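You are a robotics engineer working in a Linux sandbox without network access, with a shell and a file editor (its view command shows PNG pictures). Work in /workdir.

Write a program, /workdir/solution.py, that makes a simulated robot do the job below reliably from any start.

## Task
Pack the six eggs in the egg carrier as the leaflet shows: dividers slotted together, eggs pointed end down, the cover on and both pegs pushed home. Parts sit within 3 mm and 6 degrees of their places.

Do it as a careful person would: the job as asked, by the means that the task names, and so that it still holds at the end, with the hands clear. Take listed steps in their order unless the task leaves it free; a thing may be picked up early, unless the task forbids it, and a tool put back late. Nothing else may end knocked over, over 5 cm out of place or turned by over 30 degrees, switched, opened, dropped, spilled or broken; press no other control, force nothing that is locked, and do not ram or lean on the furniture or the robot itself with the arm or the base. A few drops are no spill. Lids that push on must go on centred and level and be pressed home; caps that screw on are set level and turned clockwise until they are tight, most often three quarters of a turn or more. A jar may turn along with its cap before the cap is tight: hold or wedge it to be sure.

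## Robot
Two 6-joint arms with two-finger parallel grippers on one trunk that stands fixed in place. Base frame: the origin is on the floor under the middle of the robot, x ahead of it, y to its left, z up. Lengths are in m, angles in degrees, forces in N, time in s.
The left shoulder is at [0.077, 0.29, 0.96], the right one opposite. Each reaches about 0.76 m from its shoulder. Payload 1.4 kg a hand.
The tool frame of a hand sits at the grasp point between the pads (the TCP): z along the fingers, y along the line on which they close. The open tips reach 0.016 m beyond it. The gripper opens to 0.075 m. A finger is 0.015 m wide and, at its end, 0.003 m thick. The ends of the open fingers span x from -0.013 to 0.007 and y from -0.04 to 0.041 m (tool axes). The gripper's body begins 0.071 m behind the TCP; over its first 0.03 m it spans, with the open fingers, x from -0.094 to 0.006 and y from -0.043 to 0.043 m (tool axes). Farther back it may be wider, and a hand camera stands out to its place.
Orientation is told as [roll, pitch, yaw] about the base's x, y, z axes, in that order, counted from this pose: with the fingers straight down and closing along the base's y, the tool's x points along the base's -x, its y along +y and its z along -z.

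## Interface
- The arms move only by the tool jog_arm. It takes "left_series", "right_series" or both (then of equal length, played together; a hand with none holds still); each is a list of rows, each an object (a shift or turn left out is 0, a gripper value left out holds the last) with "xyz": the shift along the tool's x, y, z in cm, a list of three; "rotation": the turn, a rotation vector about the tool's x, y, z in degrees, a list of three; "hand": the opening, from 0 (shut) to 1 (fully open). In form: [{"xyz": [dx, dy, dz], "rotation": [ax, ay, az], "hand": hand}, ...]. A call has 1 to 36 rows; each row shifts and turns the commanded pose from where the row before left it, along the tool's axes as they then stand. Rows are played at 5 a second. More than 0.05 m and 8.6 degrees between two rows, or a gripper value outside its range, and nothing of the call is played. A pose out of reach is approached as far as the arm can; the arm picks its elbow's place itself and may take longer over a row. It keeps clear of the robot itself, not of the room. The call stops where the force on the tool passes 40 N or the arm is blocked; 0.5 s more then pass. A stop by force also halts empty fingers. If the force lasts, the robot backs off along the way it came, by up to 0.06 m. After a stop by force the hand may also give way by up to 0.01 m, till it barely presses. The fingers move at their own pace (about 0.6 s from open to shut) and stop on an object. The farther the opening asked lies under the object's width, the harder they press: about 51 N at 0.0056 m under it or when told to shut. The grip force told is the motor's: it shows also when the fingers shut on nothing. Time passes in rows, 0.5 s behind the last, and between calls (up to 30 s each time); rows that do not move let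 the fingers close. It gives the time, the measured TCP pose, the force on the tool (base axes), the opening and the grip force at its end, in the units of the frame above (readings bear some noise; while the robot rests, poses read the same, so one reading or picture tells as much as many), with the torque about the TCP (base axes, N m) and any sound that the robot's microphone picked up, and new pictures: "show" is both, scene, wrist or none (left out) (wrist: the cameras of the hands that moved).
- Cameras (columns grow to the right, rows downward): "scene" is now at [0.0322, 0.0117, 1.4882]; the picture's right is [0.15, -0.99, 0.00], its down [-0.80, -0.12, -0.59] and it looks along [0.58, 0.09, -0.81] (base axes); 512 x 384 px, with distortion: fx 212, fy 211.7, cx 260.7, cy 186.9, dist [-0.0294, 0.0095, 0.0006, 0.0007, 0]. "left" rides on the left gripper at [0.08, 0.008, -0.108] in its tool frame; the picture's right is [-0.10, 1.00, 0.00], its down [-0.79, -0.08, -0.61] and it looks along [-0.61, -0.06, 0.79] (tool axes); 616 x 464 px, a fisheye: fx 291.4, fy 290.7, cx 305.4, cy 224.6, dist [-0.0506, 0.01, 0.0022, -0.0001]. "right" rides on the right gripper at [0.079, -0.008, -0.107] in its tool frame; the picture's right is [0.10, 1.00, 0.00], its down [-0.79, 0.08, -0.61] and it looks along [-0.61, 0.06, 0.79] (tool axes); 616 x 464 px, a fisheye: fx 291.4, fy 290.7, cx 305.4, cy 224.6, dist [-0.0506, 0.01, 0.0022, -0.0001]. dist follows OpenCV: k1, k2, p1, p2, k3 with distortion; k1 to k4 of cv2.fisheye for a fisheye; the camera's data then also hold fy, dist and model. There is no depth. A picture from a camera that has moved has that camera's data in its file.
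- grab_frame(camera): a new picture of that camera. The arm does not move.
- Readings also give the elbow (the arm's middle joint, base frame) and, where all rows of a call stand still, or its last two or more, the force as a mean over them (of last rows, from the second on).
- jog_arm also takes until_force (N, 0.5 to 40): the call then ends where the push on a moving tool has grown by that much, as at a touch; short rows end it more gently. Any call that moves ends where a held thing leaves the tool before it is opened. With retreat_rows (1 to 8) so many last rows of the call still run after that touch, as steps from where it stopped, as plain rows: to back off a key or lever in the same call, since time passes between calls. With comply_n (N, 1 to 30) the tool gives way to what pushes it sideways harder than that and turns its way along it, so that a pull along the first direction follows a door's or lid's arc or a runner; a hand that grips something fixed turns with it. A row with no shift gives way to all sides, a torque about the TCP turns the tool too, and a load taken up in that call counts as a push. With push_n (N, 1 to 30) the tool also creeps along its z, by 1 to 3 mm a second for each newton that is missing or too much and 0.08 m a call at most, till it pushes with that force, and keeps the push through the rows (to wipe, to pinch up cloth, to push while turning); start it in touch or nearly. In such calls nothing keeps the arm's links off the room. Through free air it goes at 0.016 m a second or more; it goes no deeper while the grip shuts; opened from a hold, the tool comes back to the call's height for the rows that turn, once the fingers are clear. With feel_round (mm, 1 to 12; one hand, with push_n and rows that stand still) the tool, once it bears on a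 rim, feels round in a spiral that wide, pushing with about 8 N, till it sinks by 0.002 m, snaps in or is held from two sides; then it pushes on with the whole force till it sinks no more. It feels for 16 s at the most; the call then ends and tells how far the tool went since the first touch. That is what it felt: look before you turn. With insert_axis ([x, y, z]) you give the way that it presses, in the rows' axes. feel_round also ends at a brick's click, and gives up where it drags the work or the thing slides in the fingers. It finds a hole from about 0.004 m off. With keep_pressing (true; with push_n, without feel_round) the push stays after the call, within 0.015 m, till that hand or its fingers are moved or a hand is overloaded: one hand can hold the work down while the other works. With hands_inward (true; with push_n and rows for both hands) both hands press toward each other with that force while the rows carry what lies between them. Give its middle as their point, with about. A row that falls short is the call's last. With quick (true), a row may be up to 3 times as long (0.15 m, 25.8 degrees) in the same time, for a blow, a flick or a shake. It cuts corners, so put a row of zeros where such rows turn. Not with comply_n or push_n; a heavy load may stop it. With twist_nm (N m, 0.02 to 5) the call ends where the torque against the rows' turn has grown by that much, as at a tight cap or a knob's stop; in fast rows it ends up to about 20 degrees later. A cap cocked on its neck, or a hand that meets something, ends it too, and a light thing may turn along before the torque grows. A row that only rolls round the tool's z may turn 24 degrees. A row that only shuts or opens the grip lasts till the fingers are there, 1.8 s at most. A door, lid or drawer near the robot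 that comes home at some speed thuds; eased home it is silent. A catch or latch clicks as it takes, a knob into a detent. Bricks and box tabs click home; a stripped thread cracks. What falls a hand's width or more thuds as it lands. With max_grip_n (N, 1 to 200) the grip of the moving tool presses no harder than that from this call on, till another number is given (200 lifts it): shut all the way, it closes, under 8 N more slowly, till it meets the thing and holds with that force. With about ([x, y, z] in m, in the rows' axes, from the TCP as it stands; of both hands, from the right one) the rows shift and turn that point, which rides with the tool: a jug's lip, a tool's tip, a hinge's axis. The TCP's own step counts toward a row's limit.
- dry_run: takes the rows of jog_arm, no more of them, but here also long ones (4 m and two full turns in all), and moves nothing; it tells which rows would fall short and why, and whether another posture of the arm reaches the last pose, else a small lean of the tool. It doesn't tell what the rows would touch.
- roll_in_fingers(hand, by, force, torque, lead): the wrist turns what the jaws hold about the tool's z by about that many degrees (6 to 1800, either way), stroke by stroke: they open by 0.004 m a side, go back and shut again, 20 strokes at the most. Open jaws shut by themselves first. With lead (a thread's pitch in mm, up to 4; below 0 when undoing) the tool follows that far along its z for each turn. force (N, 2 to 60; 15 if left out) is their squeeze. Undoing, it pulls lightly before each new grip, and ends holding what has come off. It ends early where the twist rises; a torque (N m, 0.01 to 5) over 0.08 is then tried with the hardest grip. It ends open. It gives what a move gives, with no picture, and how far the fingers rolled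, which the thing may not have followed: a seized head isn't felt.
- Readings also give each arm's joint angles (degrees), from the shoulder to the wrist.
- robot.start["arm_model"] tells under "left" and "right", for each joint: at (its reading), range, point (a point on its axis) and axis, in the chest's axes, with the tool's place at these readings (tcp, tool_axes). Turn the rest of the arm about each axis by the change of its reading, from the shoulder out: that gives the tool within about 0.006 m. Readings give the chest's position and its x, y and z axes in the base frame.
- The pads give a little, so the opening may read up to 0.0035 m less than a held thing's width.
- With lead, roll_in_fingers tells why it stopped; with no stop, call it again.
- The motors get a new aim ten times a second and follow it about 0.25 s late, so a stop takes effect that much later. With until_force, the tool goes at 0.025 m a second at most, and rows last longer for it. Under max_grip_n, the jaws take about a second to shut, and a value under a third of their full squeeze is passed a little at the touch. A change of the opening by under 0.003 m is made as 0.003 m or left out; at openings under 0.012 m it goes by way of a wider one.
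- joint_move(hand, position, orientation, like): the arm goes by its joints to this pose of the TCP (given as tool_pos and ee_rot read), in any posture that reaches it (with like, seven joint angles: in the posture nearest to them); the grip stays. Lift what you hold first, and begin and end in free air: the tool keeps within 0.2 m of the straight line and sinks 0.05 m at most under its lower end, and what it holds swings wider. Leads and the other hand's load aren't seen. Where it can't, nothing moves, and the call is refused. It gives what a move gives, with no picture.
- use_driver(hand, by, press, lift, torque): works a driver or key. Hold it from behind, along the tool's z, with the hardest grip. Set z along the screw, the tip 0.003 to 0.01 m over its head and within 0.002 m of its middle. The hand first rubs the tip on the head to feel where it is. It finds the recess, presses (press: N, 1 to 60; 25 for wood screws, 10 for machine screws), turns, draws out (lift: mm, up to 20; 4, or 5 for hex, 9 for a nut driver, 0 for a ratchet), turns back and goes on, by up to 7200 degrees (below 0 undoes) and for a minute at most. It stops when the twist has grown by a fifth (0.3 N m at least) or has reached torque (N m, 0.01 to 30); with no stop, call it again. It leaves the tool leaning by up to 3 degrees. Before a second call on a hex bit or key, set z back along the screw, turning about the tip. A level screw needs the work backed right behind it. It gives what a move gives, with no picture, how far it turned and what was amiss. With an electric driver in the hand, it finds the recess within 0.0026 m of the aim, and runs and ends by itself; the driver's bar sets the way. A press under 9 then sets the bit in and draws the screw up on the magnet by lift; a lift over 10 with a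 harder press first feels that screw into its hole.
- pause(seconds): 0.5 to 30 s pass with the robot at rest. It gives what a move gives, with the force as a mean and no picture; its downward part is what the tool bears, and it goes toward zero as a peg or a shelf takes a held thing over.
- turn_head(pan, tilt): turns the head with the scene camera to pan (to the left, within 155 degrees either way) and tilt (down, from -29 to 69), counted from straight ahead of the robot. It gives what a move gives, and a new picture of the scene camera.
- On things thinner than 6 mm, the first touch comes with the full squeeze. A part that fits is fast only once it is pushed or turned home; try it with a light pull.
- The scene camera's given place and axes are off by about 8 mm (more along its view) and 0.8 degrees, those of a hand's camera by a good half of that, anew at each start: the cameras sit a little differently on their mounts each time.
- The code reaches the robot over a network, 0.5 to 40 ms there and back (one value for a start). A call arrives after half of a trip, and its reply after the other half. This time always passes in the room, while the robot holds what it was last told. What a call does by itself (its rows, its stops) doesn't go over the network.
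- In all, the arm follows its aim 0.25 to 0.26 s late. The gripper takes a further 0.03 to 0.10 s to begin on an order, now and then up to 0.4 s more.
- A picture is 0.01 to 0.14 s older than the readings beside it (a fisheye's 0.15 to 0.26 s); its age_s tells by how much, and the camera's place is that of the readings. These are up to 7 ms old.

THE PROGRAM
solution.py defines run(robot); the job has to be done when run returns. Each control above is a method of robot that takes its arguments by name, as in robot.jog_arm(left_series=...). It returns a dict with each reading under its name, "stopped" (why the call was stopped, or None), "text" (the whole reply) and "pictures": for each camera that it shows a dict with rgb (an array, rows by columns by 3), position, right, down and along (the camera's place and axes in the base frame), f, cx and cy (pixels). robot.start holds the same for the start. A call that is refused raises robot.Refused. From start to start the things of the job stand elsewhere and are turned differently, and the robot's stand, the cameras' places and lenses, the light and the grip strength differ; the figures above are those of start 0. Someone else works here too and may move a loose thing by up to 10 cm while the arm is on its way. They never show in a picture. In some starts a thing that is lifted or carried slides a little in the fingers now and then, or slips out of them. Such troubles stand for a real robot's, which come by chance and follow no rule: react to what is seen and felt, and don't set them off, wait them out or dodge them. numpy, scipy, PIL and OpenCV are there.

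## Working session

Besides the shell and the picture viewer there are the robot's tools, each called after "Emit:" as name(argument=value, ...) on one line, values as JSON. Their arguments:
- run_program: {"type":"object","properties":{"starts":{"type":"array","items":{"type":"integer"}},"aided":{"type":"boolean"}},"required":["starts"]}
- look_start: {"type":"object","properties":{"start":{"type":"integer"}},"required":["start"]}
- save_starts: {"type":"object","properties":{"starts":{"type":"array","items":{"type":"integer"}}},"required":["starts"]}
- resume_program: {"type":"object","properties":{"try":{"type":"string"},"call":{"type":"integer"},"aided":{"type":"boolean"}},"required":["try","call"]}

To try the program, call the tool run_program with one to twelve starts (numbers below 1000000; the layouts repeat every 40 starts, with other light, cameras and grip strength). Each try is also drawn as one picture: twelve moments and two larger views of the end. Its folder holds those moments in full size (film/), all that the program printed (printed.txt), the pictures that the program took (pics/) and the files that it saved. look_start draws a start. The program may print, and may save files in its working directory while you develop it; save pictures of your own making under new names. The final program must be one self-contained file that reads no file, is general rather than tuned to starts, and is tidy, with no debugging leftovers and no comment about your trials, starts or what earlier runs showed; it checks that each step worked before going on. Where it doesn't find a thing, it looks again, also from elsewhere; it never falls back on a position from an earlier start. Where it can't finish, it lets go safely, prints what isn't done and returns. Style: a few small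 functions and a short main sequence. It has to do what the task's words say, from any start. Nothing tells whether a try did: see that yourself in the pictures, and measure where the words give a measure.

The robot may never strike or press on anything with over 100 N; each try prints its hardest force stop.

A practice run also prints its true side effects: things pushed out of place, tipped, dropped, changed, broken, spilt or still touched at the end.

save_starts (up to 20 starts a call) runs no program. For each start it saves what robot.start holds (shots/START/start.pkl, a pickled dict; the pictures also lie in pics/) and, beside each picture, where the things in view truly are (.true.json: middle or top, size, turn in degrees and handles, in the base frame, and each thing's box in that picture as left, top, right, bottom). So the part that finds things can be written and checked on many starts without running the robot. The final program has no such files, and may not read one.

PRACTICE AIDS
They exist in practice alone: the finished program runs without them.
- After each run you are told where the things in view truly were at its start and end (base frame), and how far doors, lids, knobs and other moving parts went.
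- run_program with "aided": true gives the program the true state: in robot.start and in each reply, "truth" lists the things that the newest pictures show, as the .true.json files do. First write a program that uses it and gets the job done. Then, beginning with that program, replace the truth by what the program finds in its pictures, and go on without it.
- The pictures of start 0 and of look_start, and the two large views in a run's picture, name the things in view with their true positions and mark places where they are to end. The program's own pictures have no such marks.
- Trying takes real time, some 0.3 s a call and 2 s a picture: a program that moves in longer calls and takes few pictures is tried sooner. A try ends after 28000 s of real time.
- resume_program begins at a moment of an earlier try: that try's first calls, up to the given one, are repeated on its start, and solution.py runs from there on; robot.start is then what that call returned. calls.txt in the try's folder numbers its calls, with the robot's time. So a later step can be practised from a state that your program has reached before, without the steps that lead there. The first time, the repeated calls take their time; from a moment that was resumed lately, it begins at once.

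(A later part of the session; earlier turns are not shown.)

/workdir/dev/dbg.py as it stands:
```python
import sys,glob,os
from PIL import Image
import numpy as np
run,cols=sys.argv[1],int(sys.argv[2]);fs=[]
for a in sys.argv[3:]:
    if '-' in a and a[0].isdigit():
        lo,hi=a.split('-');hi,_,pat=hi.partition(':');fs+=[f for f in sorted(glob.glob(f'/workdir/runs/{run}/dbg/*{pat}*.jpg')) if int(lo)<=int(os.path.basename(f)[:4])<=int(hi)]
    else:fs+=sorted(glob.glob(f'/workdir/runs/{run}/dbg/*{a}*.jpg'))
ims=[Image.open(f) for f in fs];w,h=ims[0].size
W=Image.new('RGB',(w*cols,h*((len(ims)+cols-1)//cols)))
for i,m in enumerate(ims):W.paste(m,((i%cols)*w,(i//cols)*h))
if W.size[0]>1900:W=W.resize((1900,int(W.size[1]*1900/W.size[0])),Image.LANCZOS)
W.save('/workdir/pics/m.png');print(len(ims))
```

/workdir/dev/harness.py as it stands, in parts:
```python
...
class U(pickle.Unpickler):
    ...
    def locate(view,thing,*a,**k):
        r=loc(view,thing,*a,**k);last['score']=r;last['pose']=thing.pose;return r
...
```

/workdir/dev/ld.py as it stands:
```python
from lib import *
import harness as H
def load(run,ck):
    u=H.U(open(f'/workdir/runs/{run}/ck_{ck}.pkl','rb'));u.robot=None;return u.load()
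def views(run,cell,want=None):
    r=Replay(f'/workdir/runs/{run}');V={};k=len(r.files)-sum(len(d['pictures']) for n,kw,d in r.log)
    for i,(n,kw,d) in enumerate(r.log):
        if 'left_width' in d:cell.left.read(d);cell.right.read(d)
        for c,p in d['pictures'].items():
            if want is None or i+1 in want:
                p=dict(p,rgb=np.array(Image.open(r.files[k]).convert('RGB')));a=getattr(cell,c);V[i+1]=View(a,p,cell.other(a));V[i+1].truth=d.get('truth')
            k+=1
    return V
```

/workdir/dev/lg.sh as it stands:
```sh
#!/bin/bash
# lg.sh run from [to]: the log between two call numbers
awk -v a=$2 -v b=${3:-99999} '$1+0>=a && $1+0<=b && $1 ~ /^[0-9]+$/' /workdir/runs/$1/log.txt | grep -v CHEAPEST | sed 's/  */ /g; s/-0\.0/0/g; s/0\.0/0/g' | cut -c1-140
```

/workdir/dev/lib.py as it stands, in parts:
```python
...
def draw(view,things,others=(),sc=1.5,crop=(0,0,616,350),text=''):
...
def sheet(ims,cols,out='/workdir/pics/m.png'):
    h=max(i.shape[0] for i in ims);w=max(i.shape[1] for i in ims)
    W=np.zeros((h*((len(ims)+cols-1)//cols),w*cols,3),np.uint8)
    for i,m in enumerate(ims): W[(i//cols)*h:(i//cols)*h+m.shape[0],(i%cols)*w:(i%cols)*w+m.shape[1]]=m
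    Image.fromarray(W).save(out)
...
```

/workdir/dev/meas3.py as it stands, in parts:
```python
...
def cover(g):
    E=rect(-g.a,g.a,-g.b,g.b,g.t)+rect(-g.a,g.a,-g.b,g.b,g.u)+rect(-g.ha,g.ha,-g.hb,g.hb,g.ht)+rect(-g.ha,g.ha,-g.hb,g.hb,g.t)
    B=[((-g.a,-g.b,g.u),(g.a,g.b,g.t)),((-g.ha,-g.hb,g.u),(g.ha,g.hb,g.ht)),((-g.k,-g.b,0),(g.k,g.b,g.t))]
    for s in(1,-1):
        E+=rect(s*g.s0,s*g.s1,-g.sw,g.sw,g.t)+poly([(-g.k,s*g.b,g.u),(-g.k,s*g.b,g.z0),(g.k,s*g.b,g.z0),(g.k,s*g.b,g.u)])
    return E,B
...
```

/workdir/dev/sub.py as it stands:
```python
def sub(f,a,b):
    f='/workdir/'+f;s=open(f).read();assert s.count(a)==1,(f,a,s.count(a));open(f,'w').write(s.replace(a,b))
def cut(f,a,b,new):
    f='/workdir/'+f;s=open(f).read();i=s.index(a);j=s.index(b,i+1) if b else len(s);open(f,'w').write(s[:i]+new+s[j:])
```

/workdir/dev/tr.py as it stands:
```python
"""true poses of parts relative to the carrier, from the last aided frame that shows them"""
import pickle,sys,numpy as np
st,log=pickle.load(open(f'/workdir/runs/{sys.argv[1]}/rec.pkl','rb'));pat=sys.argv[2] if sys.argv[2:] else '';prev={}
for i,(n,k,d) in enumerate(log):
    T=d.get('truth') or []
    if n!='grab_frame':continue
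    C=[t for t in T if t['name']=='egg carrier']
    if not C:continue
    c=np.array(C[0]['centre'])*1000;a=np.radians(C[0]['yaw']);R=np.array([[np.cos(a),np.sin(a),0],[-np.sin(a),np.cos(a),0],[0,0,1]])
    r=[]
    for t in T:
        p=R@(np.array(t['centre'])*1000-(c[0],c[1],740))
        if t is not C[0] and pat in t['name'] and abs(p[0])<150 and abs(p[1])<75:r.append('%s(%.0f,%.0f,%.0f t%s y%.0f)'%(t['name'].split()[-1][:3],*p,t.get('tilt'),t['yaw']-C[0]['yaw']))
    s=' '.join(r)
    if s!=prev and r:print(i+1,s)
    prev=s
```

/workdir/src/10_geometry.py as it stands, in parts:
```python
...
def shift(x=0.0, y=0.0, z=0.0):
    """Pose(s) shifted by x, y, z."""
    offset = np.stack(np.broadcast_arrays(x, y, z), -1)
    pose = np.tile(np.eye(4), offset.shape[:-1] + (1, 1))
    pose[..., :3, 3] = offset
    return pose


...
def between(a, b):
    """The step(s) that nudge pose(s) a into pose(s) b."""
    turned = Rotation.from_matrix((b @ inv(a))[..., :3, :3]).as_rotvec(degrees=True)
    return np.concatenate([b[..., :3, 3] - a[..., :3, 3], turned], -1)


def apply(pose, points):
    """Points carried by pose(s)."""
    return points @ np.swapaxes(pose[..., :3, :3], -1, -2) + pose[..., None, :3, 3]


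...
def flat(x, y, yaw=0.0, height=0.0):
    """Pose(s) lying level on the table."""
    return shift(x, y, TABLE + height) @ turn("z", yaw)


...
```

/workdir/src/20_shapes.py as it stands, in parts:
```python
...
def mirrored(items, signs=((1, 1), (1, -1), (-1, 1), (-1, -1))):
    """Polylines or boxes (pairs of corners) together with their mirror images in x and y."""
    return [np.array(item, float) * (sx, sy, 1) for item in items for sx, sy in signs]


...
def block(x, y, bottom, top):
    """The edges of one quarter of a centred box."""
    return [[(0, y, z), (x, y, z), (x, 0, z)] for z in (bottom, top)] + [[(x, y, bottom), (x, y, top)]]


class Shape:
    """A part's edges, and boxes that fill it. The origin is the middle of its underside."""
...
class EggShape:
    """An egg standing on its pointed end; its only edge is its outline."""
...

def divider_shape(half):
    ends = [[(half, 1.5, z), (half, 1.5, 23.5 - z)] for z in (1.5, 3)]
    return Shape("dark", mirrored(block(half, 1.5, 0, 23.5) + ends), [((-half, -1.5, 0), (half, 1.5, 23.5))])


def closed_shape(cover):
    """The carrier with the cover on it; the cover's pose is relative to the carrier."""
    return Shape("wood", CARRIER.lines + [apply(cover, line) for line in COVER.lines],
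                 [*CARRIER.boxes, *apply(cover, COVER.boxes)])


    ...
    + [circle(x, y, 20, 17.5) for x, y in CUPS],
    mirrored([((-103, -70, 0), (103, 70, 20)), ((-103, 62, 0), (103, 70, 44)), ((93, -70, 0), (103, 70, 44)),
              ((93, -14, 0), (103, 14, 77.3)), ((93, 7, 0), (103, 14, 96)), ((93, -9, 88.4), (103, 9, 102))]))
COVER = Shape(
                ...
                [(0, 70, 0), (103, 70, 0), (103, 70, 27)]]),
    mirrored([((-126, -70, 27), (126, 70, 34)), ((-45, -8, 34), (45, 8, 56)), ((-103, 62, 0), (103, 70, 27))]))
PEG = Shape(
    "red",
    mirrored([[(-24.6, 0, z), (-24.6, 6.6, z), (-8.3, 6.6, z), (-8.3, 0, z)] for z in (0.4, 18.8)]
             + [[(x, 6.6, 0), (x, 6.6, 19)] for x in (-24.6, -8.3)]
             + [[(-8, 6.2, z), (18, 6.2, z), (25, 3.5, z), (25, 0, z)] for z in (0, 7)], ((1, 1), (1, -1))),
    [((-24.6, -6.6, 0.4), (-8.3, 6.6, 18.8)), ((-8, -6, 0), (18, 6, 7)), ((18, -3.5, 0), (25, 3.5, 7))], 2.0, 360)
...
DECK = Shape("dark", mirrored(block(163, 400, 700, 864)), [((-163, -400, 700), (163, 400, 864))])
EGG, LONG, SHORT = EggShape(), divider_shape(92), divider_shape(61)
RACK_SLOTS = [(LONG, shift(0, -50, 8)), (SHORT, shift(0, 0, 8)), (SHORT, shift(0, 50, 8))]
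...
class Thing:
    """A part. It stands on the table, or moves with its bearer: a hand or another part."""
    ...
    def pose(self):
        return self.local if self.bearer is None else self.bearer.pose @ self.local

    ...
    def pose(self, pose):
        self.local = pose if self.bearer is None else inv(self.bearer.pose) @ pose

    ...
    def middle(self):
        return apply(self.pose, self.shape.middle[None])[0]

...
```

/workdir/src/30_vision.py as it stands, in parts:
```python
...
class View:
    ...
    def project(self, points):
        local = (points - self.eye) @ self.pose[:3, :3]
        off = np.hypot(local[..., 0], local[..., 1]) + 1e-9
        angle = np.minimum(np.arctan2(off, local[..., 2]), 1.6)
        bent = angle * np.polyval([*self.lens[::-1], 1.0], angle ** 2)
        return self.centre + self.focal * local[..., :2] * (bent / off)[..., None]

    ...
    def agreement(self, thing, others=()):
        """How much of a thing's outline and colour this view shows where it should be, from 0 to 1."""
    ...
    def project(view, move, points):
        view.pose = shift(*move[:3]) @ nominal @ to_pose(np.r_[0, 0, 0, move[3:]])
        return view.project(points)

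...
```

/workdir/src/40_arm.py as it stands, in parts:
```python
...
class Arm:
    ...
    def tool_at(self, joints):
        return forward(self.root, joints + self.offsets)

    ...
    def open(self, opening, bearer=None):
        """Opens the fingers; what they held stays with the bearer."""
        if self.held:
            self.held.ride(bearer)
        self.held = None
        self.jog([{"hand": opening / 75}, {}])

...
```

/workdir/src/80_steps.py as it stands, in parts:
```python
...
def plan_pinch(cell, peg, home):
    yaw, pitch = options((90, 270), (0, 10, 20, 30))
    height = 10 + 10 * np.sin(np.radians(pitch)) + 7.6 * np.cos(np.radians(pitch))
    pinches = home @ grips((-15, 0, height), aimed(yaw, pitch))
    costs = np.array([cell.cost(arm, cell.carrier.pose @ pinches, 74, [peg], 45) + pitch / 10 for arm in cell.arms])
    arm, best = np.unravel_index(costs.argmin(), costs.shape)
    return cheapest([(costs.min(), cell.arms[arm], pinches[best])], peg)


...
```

View /workdir/pics/m.png

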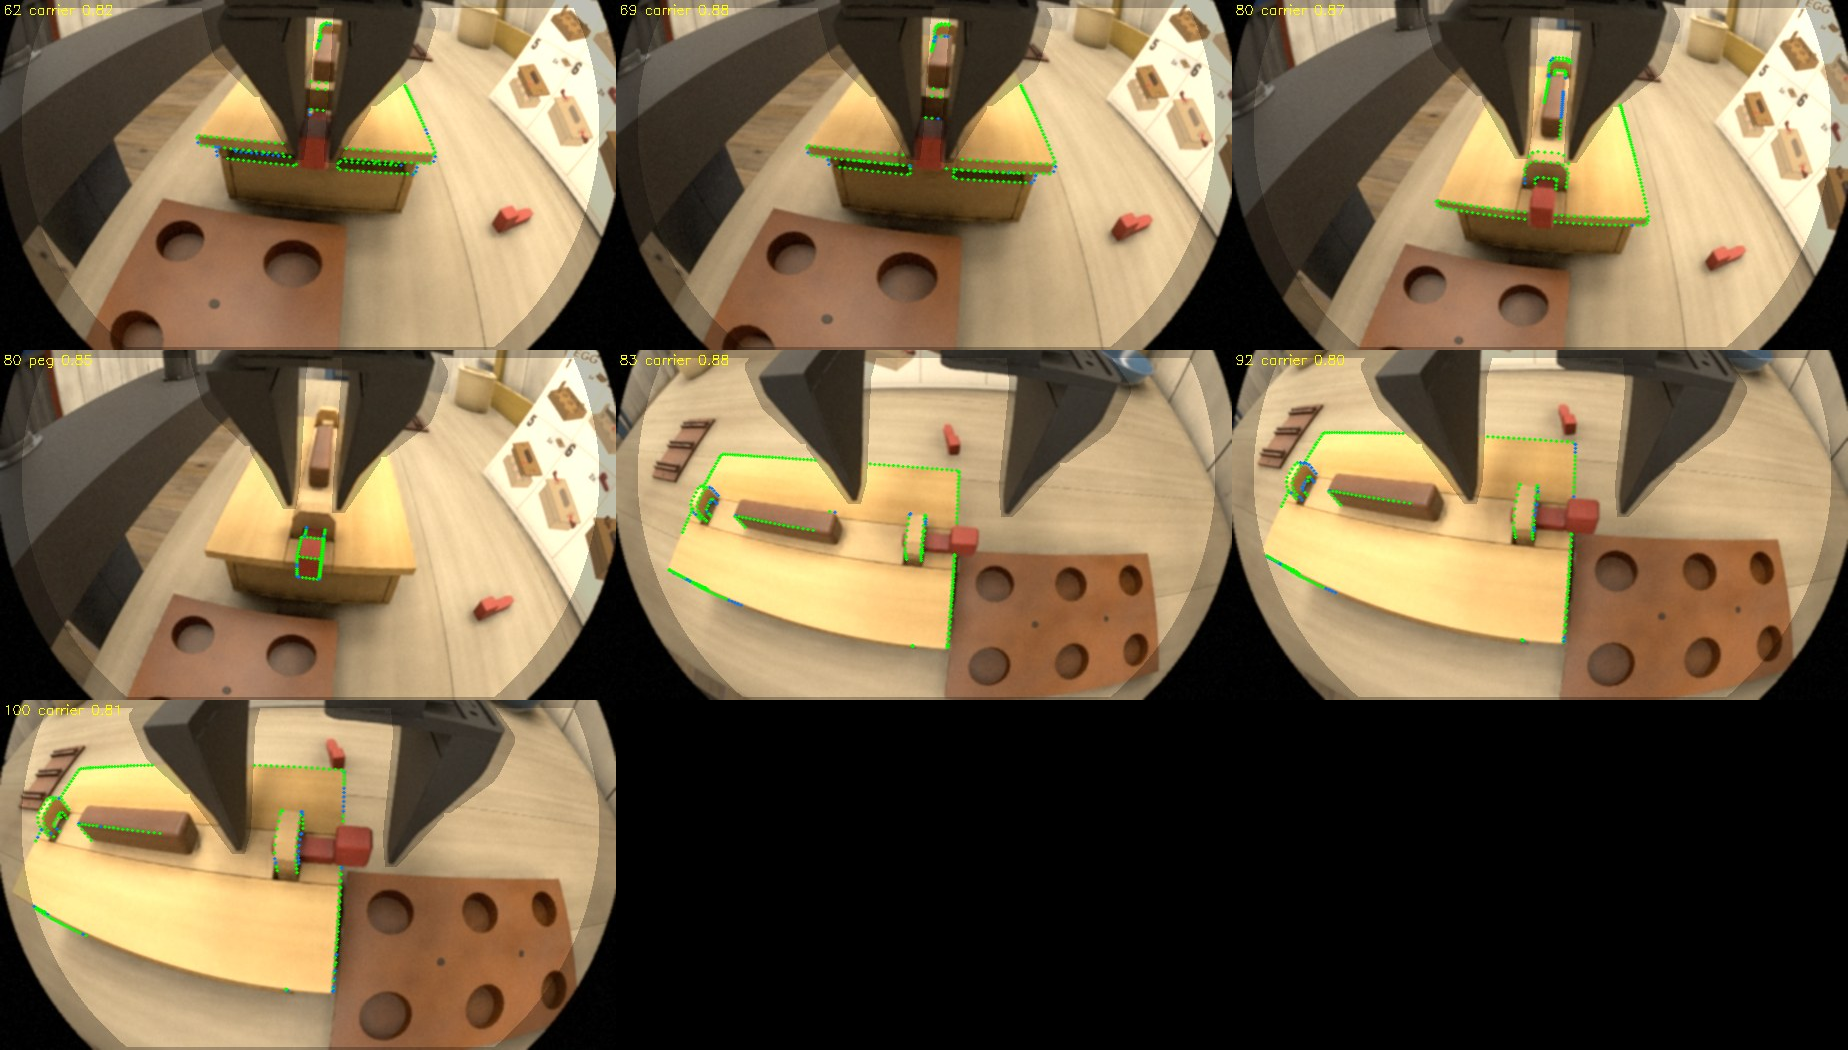

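```bash
cd /workdir && python3 - <<'E'
import pickle
st,log=pickle.load(open('runs/017_start22/rec.pkl','rb'))
for i in (26,98,100,101,102):
    n,k,d=log[i];print(i+1,n,k,{a:b for a,b in d.items() if a.startswith('right_') and 'joint' not in a or a in('time_s','stopped')});print(d['text'][:200] if i==100 else '')
E
```

```text
27 jog_arm {'right_series': [{'hand': 0.0}, {}, {}, {}], 'max_grip_n': 25} {'stopped': None, 'time_s': 936.1, 'right_tool_pos': [0.4046, -0.1965, 0.7609], 'right_ee_rot': [3.0, -22.2, -76.2], 'right_force': [0.9, -0.5, -0.6], 'right_mean force': [0.61, 0.24, 0.01], 'right_ft_torque': [-0.02, 0.03, -0.03], 'right_width': 0.0134, 'right_grip_force': 22.6, 'right_elbow': [0.218, -0.241, 1.178]}

99 pause {'seconds': 0.5} {'stopped': None, 'time_s': 998.0, 'right_tool_pos': [0.3273, -0.0108, 0.8411], 'right_ee_rot': [2.7, -1.8, 2.7], 'right_force': [0.3, 0.6, 0.6], 'right_mean force': [-0.27, 0.63, 0.62], 'right_ft_torque': [-0.02, -0.02, 0.0], 'right_width': 0.075, 'right_grip_force': 0.0, 'right_elbow': [0.1901, -0.1801, 1.172]}

101 jog_arm {'right_series': [{'hand': 0.0}, {}, {}, {}], 'max_grip_n': 60} {'stopped': None, 'time_s': 999.6, 'right_tool_pos': [0.3273, -0.0109, 0.8406], 'right_ee_rot': [2.6, -1.6, 2.7], 'right_force': [0.3, 0.9, 1.1], 'right_mean force': [-0.5, -0.23, 0.73], 'right_ft_torque': [-0.02, 0.0, -0.01], 'right_width': 0.0487, 'right_grip_force': 54.1, 'right_elbow': [0.1908, -0.179, 1.1709]}Traceback (most recent call last):
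  File "<stdin>", line 4, in <module>
KeyError: 'text'
```

```bash
cd /workdir/dev && cat > pg.py <<'E'
from ld import *
cell=load('016_start22',12);V=views('017_start22',cell,(83,92,100));ims=[]
cell.carrier.shape=closed_shape(cell.cover.local)
for n,v in V.items():
    C=cell.carrier;locate(v,C,10,3)
    t=Thing('peg',PEG,C.pose@shift(-113,0,78));c=v.project(apply(C.pose,np.array([(-98,0,90.)]))[0])
    print(n,(inv(C.pose)@v.arm.tool_at(v.joints))[:3,3],(inv(C.pose)@v.pose)[:3,3])
    ims.append(draw(v,[t],[C],sc=4,crop=(c[0]-110,c[1]-50,c[0]+70,c[1]+50),text='%d'%n))
    ims.append(draw(v,[],[C],sc=4,crop=(c[0]-110,c[1]-50,c[0]+70,c[1]+50),text='%d'%n))
sheet(ims[2:],2)
E
python3 pg.py
```

```text
83 [-107.91    2.29  156.96] [-114.29   83.88  264.21]
92 [-109.76    3.42  126.02] [-115.26   84.46  233.73]
100 [-111.03    1.56  102.96] [-116.6    81.61  211.4 ]
```

View /workdir/pics/m.png

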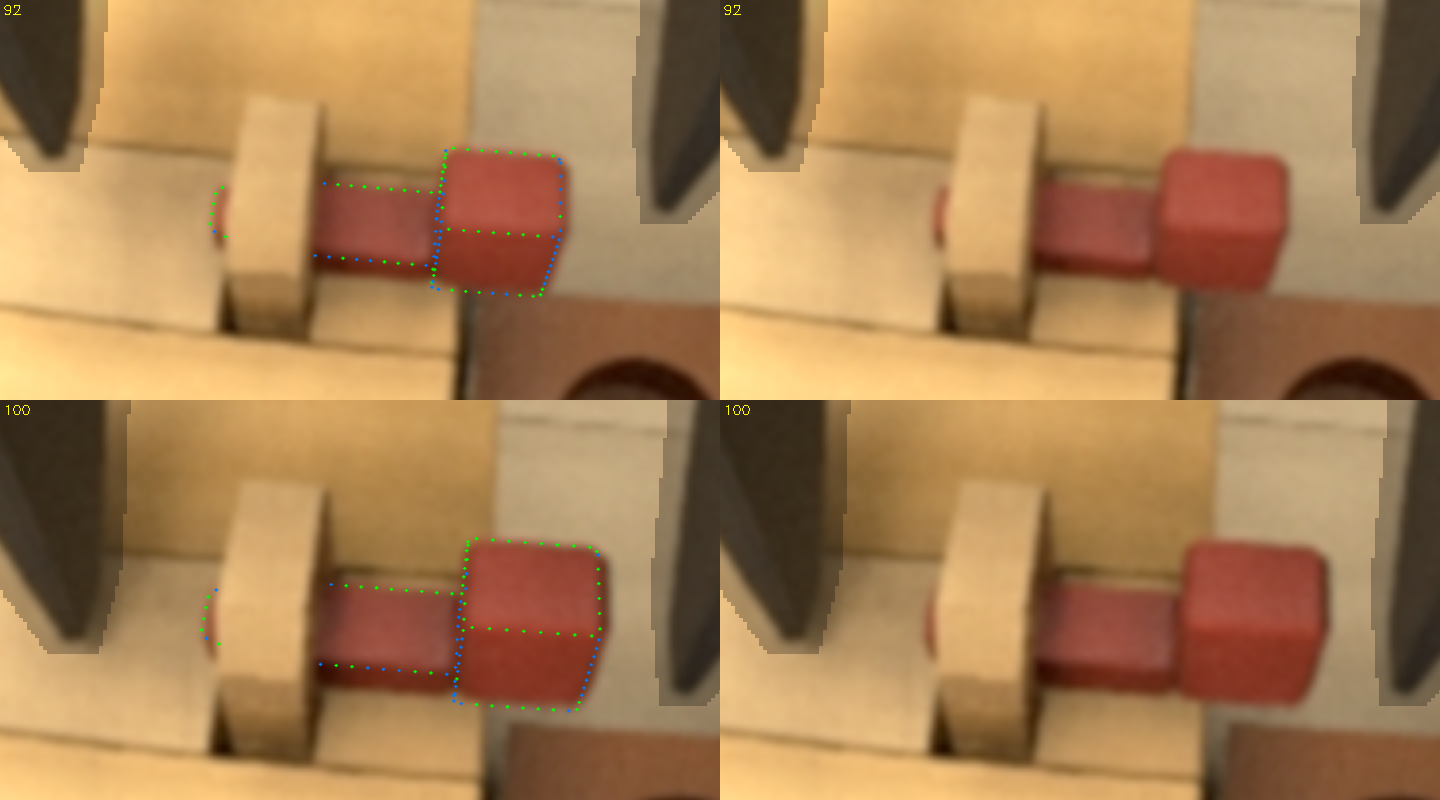

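```bash
cd /workdir && PYTHONPATH=dev python3 - <<'E'
from sub import *
sub('src/20_shapes.py','''mirrored([((-103, -70, 0), (103, 70, 20)), ((-103, 62, 0), (103, 70, 44)), ((93, -70, 0), (103, 70, 44)),
''','''mirrored([((0, 0, 0), (102.4, 69.2, 20)), ((0, 62, 0), (102.4, 69.2, 44)), ((93, 0, 0), (102.4, 69.2, 44)),
'''.replace('((0, 0, 0), (102.4, 69.2, 20))','((-102.4, -69.2, 0), (102.4, 69.2, 20))').replace('((0, 62, 0)','((-102.4, 62, 0)').replace('((93, 0, 0)','((93, -69.2, 0)'))
sub('src/20_shapes.py','((-45, -8, 34), (45, 8, 56))','((-44.3, -8, 34), (44.3, 8, 55.5))')
sub('src/80_steps.py','height = 10 + 10 *','height = 14 + 10 *')
E
grep -n "102.4" src/20_shapes.py | awk '{print length}'
```

```text
119
108
133
```

Emit:
resume_program(try="016_start22", call=1002, aided=true)

```text
start 22: the program ran to its end; ended at 1118 s after 241 calls; force stops 0; side effects: market peg is still touched; picture: runs/018_start22/film.png
truly, at the start (base frame, m): egg carrier middle [0.358, 0.151, 0.791], turned -139.0 degrees; long divider middle [0.41, 0.44, 0.76], turned -90.0 degrees; short divider middle [0.46, 0.44, 0.76], turned -90.0 degrees; short divider middle [0.51, 0.44, 0.76], turned -90.0 degrees; brown egg middle [0.247, -0.075, 0.774], turned -90.0 degrees; brown egg middle [0.419, -0.053, 0.768], turned 170.0 degrees; brown egg middle [0.247, -0.15, 0.774], turned -90.0 degrees; brown egg middle [0.322, -0.15, 0.774], turned -90.0 degrees; brown egg middle [0.247, -0.225, 0.774], turned -90.0 degrees; brown egg middle [0.322, -0.225, 0.774], turned -90.0 degrees; carrier cover middle [0.293, 0.431, 0.768], turned 80.0 degrees; locking peg middle [0.505, -0.024, 0.75], turned -166.0 degrees; locking peg middle [0.411, -0.219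, 0.75], turned 103.0 degrees; leaflet middle [0.708, 0.038, 0.873], turned -84.0 degrees
truly, at the end (base frame, m): egg carrier middle [0.329, 0.08, 0.791], turned -90.0 degrees; brown egg middle [0.36, 0.142, 0.774], turned -11.0 degrees; brown egg middle [0.298, 0.142, 0.774], turned -146.0 degrees; carrier cover middle [0.328, 0.08, 0.812], turned -90.0 degrees; locking peg middle [0.33, 0.2, 0.851], turned 116.0 degrees; locking peg middle [0.328, -0.018, 0.828], turned -90.0 degrees; leaflet middle [0.708, 0.038, 0.873], turned -84.0 degrees
EXC Lost('the carrier is not where it was')
cpu 7
```

```bash
cd /workdir && dev/lg.sh 018_start22 80 | tail -52; python3 dev/tr.py 018_start22 peg | tail -8; python3 dev/dbg.py 018_start22 4 105-245
```

```text
 118 see r peg 0.90 moved [-1.1 -0.8 0.7 0.1 0.1 0.6]
 118 => peg [-96.7 1.1 78.6] ypr [0.6 -0.1 0.1] F [1.0 0.1 -0.2]
 118 APPROVE peg
 118 CHECKPOINT 13
 118 ##### peg 2 of 2
 118 TAKE peg
 119 travel r [260 -320 990] q [ -4. -18. 117. 68. 0. 6.]
 120 travel l [468.1 -34.1 802.7] q [-45. 53. 75. 31. 34. 51.]
 122 see l peg 0.65 moved [9.3 1.2 1.8 0 -0.1 0.2]
 129 slide l 7 calls way [18.4 3.3 -25.6] err [0.4 0 0.7 0 0.1 0.2] lead [1.0 0.3 -0.5]
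 131 see l peg 0.83 moved [-2.8 0.7 2.7 -0.1 0 0.5]
 135 slide l 4 calls way [4.0 2.4 -17.3] err [0.1 -0.1 -0.2 0 0 0] lead [0 0.3 -2.1]
 137 see l peg 0.85 moved [-4.2 -0.8 1.4 -0.1 0 -0.9]
 144 slide l 7 calls way [-4.2 -0.3 1.6] err [0.6 -0.9 0.7 -0.2 -0.1 -0.2] lead [1.2 -2.1 5.9]
 146 see l peg 0.74 moved [-1.2 -1.9 0.2 -0.2 0 0]
 149 slide l 3 calls way [-1.7 -1.0 -0.3] err [-0.1 0 -0.3 -0.1 0 -0.3] lead [0.4 -2.9 6.0]
 151 see l peg 0.76 moved [-2.4 -0.9 0.5 -0.2 0 -0.4]
 152 shut l 13.5
 156 slide l 4 calls way [-8.2 -1.8 21.8] err [0 0.8 1.2 0.3 0.2 0.3] lead [0.4 -2.1 4.8]
 156 PUT
 157 travel l [327.0 246.5 868.2] q [ 5. 11. 123. 54. -41. -95.]
 159 see l carrier 0.84 moved [2.6 -1.6 1.5 -0.9 -0.7 -0.4]
 159 see l peg 0.70 moved [-0.2 20.8 2.2 16.3 0.2 -0.2]
 159 => peg [147.8 3.7 104.7] ypr [-179.9 17.6 -0.7] grip [7.3 -0.5 25.2] F [0.1 0.4 1.0]
 174 slide l 15 calls way [3.5 -6.1 -19.1] err [0.3 -0.8 0 -0.3 0.1 0.3] lead [-2.6 0.4 -3.9]
 176 see l carrier 0.69 moved [-2.1 -0.9 0.4 0 0.1 -0.4]
 176 => peg [134.9 -1.2 89.6] ypr [-179.3 -0.3 0] grip [7.3 -0.5 25.2] F [0.9 2.0 1.2]
 185 slide l 9 calls way [-1.0 -2.0 -11.0] err [-3.1 -0.5 -1.8 0.1 0 -0.1] lead [-5.8 -2.0 -0.1]
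 187 see l carrier 0.60 moved [-0.5 -0.3 0.5 -0.2 0.1 -0.3]
 187 see l peg 0.60 moved [0.2 2.2 2.1 -1.6 0 0]
 187 => peg [134.7 3.6 78.6] ypr [-179.7 -1.3 0] grip [6.7 -0.3 22.2] F [1.4 1.7 -0.1]
 191 slide l 3 calls way [3.5 -0.4 11.8] err [0.7 -0.1 -0.4 -0.1 -0.4 0] lead [1.0 -0.2 3.2]
 193 see l carrier 0.66 moved [1.3 0 -0.2 0.1 -0.1 0.6]
 193 see l peg 0.62 moved [0.2 1.3 1.4 -1.1 0 -0.1]
 193 => peg [136.4 -1.4 91.0] ypr [179.2 -1.4 0.4] grip [6.2 -0.1 20.3] F [-0.1 0.1 0.4]
 196 slide l 3 calls way [-1.5 -1.8 -0.6] err [-0.2 -0.3 0.3 0.1 0.1 0] lead [-0.1 -0.1 1.6]
 198 see l carrier 0.65 moved [0.1 -0.2 0 0 -0.1 0.1]
 198 => peg [135.0 -0.1 90.4] ypr [179.8 0.1 -0.1] grip [6.1 -0.2 20.3] F [1.0 0.5 -0.8]
 205 slide l 7 calls way [-0.2 -2.0 -11.9] err [0.4 -0.2 -0.1 -0.4 0.1 0] lead [-1.3 -1.0 -3.8]
 207 see l carrier 0.62 moved [-2.7 0.4 0.5 -0.3 0.3 -2.0]
 207 => peg [131.7 1.8 78.6] ypr [-178.0 -0.1 0.2] grip [6.2 -0.1 20.3] F [0 1.7 2.4]
 216 slide l 9 calls way [2.1 -10.8 -0.2] err [1.1 0 -0.7 0.2 -0.6 -0.2] lead [-7.3 -5.1 0.1]
 218 see l carrier 0.65 moved [0.3 -7.8 0.6 -0.1 0.1 -0.3]
 218 => peg [128.7 0.2 77.3] ypr [-179.7 0.3 0.7] grip [6.2 -0.1 20.3] F [1.3 0.8 1.5]
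 220 slide l 1 calls way [0.2 3.8 1.2] err [-1.1 -0.5 -1.2 0.1 -0.3 0] lead [0.7 0.3 0.8]
 223 slide l 3 calls way [1.2 2.6 12.7] err [-0.2 -0.4 -0.3 -0.1 0.2 0.1] lead [1.6 0.8 2.7]
 225 see l carrier 0.59 moved [1.9 2.1 0.1 0.1 -0.2 0.6]
 225 see l peg 0.59 moved [0.8 17.5 4.6 16.0 -0.5 -0.2]
 225 => peg [144.9 0.5 94.2] ypr [179.2 15.8 -0.4] grip [9.1 -0.3 7.4] F [0 -0.7 -1.2]
 239 slide l 14 calls way [0.2 -6.8 -4.9] err [-3.3 0.7 -0.9 0.2 12.9 3.0] lead [8.0 2.2 0.6]
 241 see l carrier 0.46 moved [4.2 -0.9 -0.6 0.3 0 1.9]
 241 FAILED in inspect : the carrier is not where it was
176 peg(-126,3,104 t19 y180) peg(96,-2,88 t0 y0)
187 peg(-125,-2,98 t37 y180) peg(96,-2,88 t0 y0)
193 peg(-125,3,109 t36 y179) peg(96,-2,88 t0 y0)
198 peg(-122,1,108 t34 y180) peg(96,-2,88 t0 y0)
207 peg(-121,1,99 t42 y180) peg(96,-2,88 t0 y0)
218 peg(-120,1,99 t47 y179) peg(98,-1,88 t0 y0)
225 peg(-124,1,111 t48 y179) peg(98,-1,88 t0 y0)
241 peg(-120,1,111 t64 y206) peg(98,-1,88 t0 y0)
21
```

View /workdir/pics/m.png

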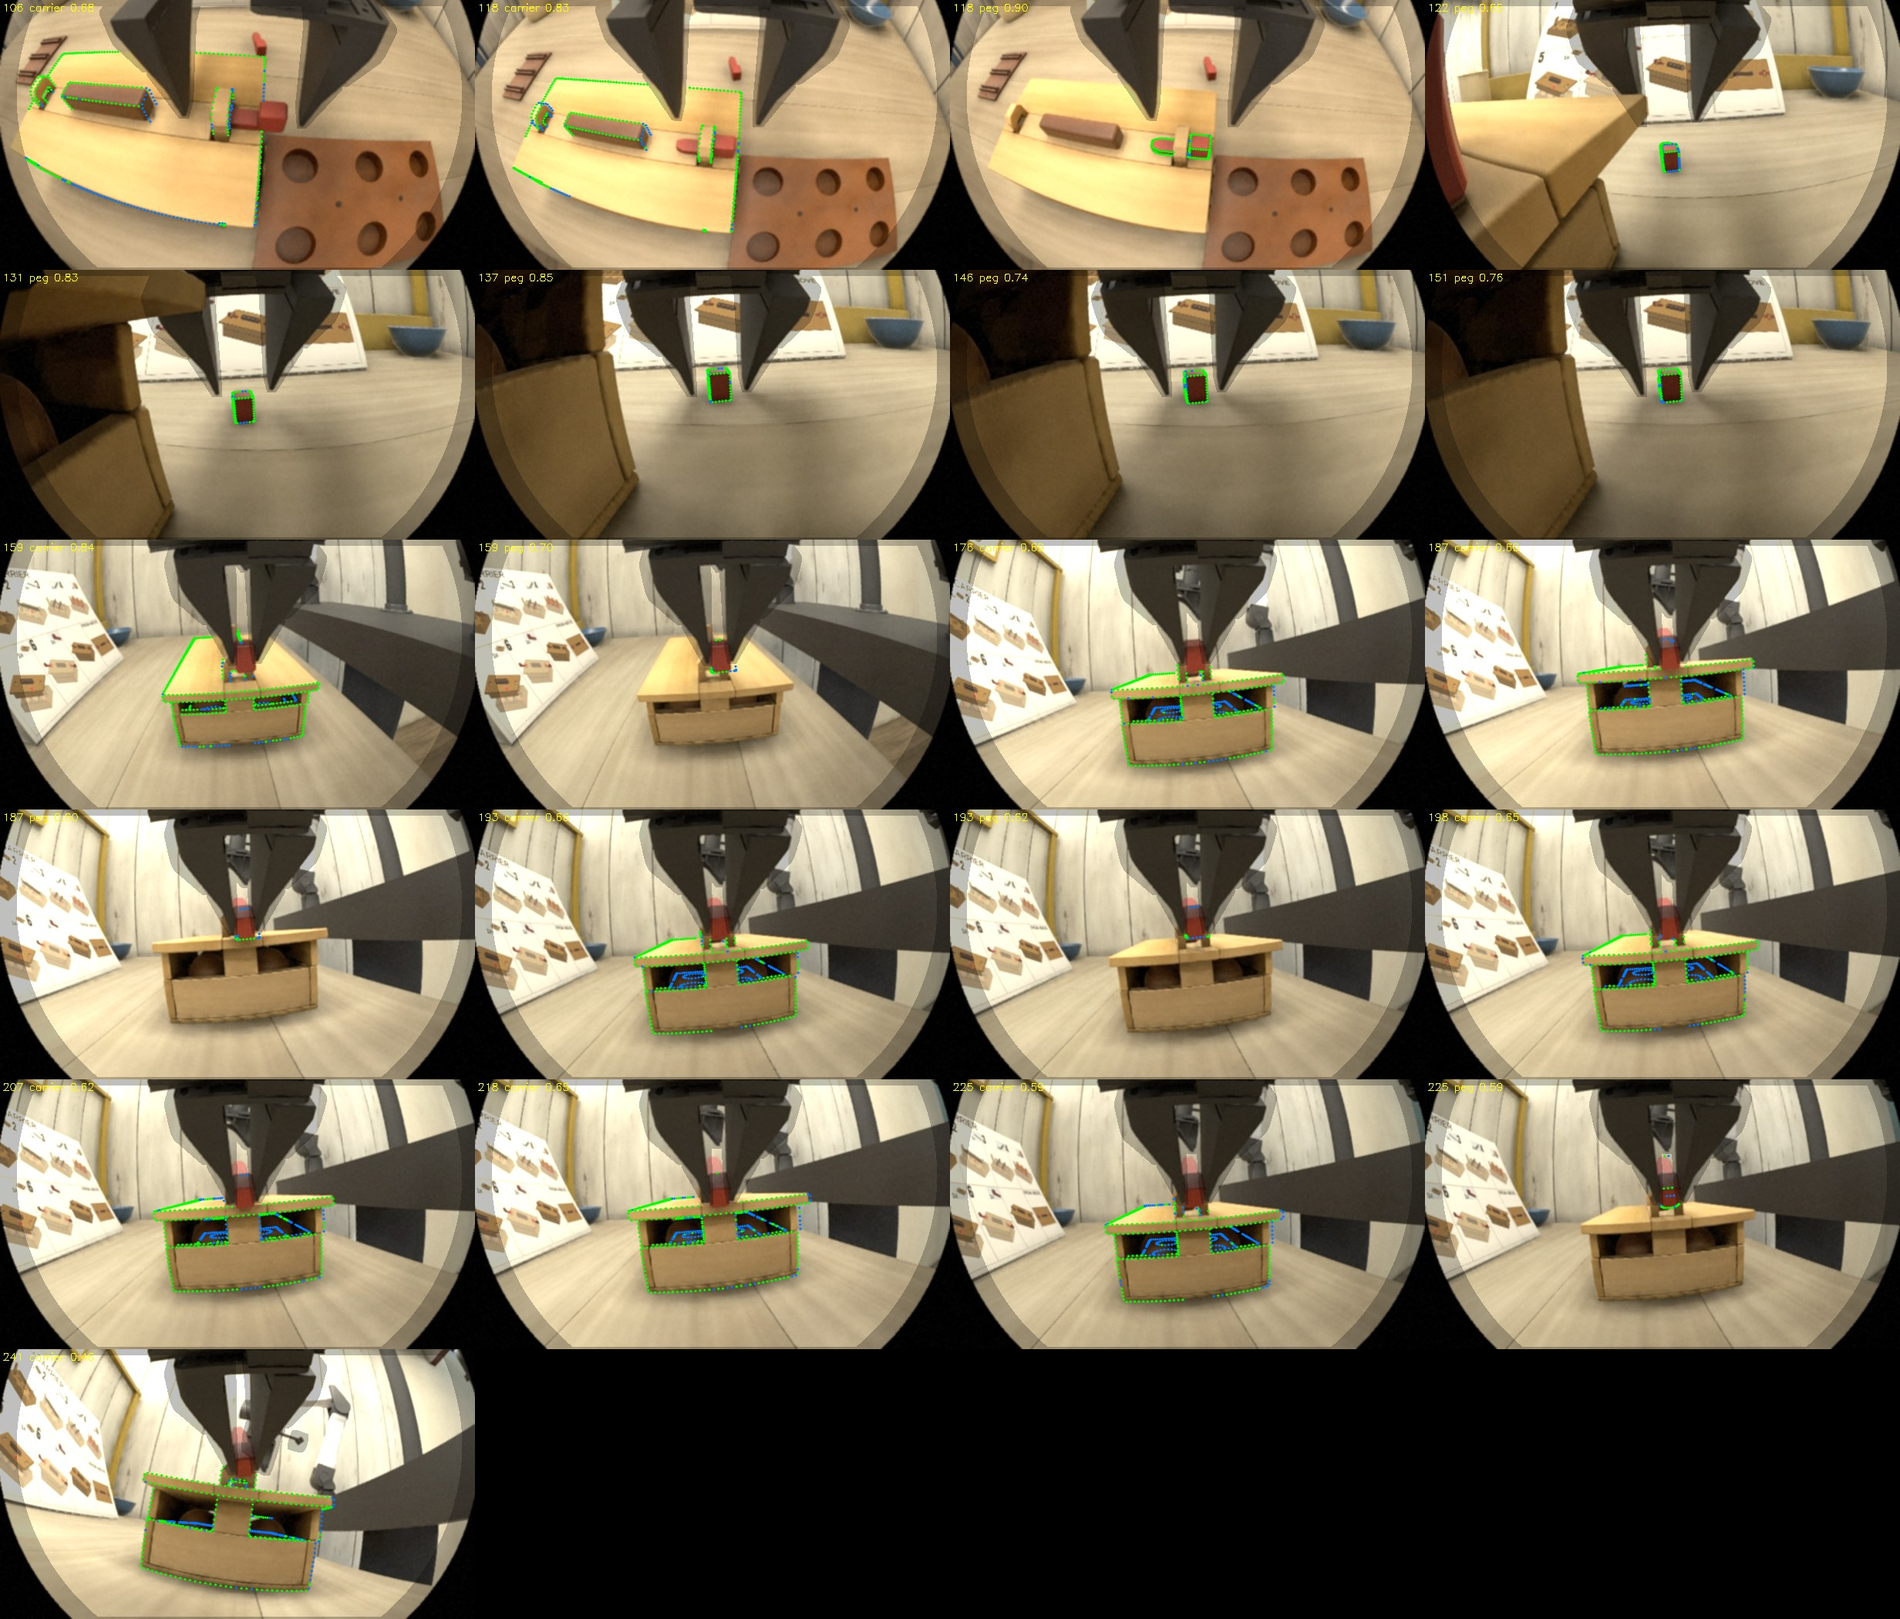

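```bash
cd /workdir && PYTHONPATH=dev python3 - <<'E'
from sub import *
cut('src/20_shapes.py','''PEG = Shape(''','''TRAY =''','')
sub('src/20_shapes.py','EGG, LONG, SHORT = EggShape(),','EGG, PEG, LONG, SHORT = EggShape(), PegShape(),')
sub('src/20_shapes.py','def divider_shape','''class PegShape(Shape):
    """A peg with its tip along x. The head's edges are rounded, so where they show depends on the eye."""

    centre, half, fillet = np.array([-16.0, 0.0, 10.0]), np.array([9.0, 7.0, 10.0]), 2.5

    def __init__(self):
        (x, y, z), inset = self.half - self.fillet, self.half - 0.3 * self.fillet
        shank = [[(-7, 6.1, height), (18, 6.1, height), (25, 3.5, height), (25, 0, height)] for height in (0, 7)]
        lines = [line + self.centre for line in mirrored(block(x, y, -z, z))] + mirrored(shank, ((1, 1), (1, -1)))
        boxes = [(self.centre - inset, self.centre + inset), ((-8, -6, 0), (18, 6, 7)), ((18, -3.5, 0), (25, 3.5, 7))]
        super().__init__("red", lines, boxes, 2.0, 360)

    def edges(self, eye):
        outward = np.sign(self.points - self.centre) * (1 - np.abs(self.directions)) / 2 ** 0.5
        grazing = np.cross(self.directions, self.points - eye)
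        grazing /= norm(grazing, axis=1, keepdims=True)
        lean = (grazing * outward).sum(1, keepdims=True)
        bulge = np.where(np.abs(lean) > 0.707, grazing * np.sign(lean), outward)
        return self.points + self.fillet * bulge * (self.points[:, :1] < -7), self.directions


def divider_shape''')
E
cd dev && cat > pg2.py <<'E'
from ld import *
import lib
cell=load('016_start22',12);V=views('018_start22',cell,(4,13,26,118,122,131,137,146,151));pegs=sorted(cell.all('peg'),key=lambda p:p.middle[1])
for r in(1.5,2,2.5,3,3.5):
    PegShape.fillet=r;S=PegShape();o=[];ims=[]
    for n,v in V.items():
        t=Thing('peg',S,pegs[int(n>100)].pose)
        if n==118:continue
        if n>100:t.pose=flat(505,-24,14)
        p=t.pose;s=locate(v,t,10,10,(),(30,.2));ray=(t.middle-v.eye)/norm(t.middle-v.eye)
        fit([v],{t:(t.pose,np.array([20,20,20,.2,.2,2]))});s=v.agreement(t)
        o.append('%d: %.2f d%.1f'%(n,s,between(p,t.pose)[:3]@ray));c=v.project(t.middle)
        ims.append(draw(v,[t],(),sc=5,crop=(c[0]-38,c[1]-45,c[0]+38,c[1]+45),text='%d %.2f'%(n,s)))
    print(r,*o)
    if r==2.5:sheet(ims,4)
E
python3 pg2.py; grep "see" ../runs/018_start22/log.txt | head -3
```

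```text
1.5 4: 0.86 d3.5 13: 0.87 d2.3 122: 0.88 d2.5 131: 0.88 d6.6 137: 0.60 d-1.6 146: 0.60 d7.3 151: 0.67 d5.4
2 4: 0.84 d2.2 13: 0.90 d1.2 122: 0.85 d-0.5 131: 0.85 d3.6 137: 0.61 d-5.2 146: 0.73 d4.7 151: 0.66 d3.4
2.5 4: 0.81 d1.0 13: 0.88 d-0.7 122: 0.83 d-2.5 131: 0.64 d-3.6 137: 0.67 d-4.7 146: 0.71 d2.5 151: 0.66 d0.9
3 4: 0.78 d-0.8 13: 0.79 d-2.3 122: 0.79 d-3.7 131: 0.65 d-4.8 137: 0.70 d-1.8 146: 0.57 d3.2 151: 0.69 d-0.0
3.5 4: 0.80 d-1.4 13: 0.74 d-3.9 122: 0.78 d-4.9 131: 0.65 d-7.2 137: 0.71 d-3.9 146: 0.74 d0.7 151: 0.71 d-10.3
   4    see r peg 0.87 moved [-2.4 -0.6 -0.5 -0.1 0.1 -0.1]
  13    see r peg 0.88 moved [-0.0 -0.8 0.2 0.1 0.1 0.2]
  20    see r peg 0.86 moved [0.4 -0.1 0.1 0.0 0.2 0.1]
```

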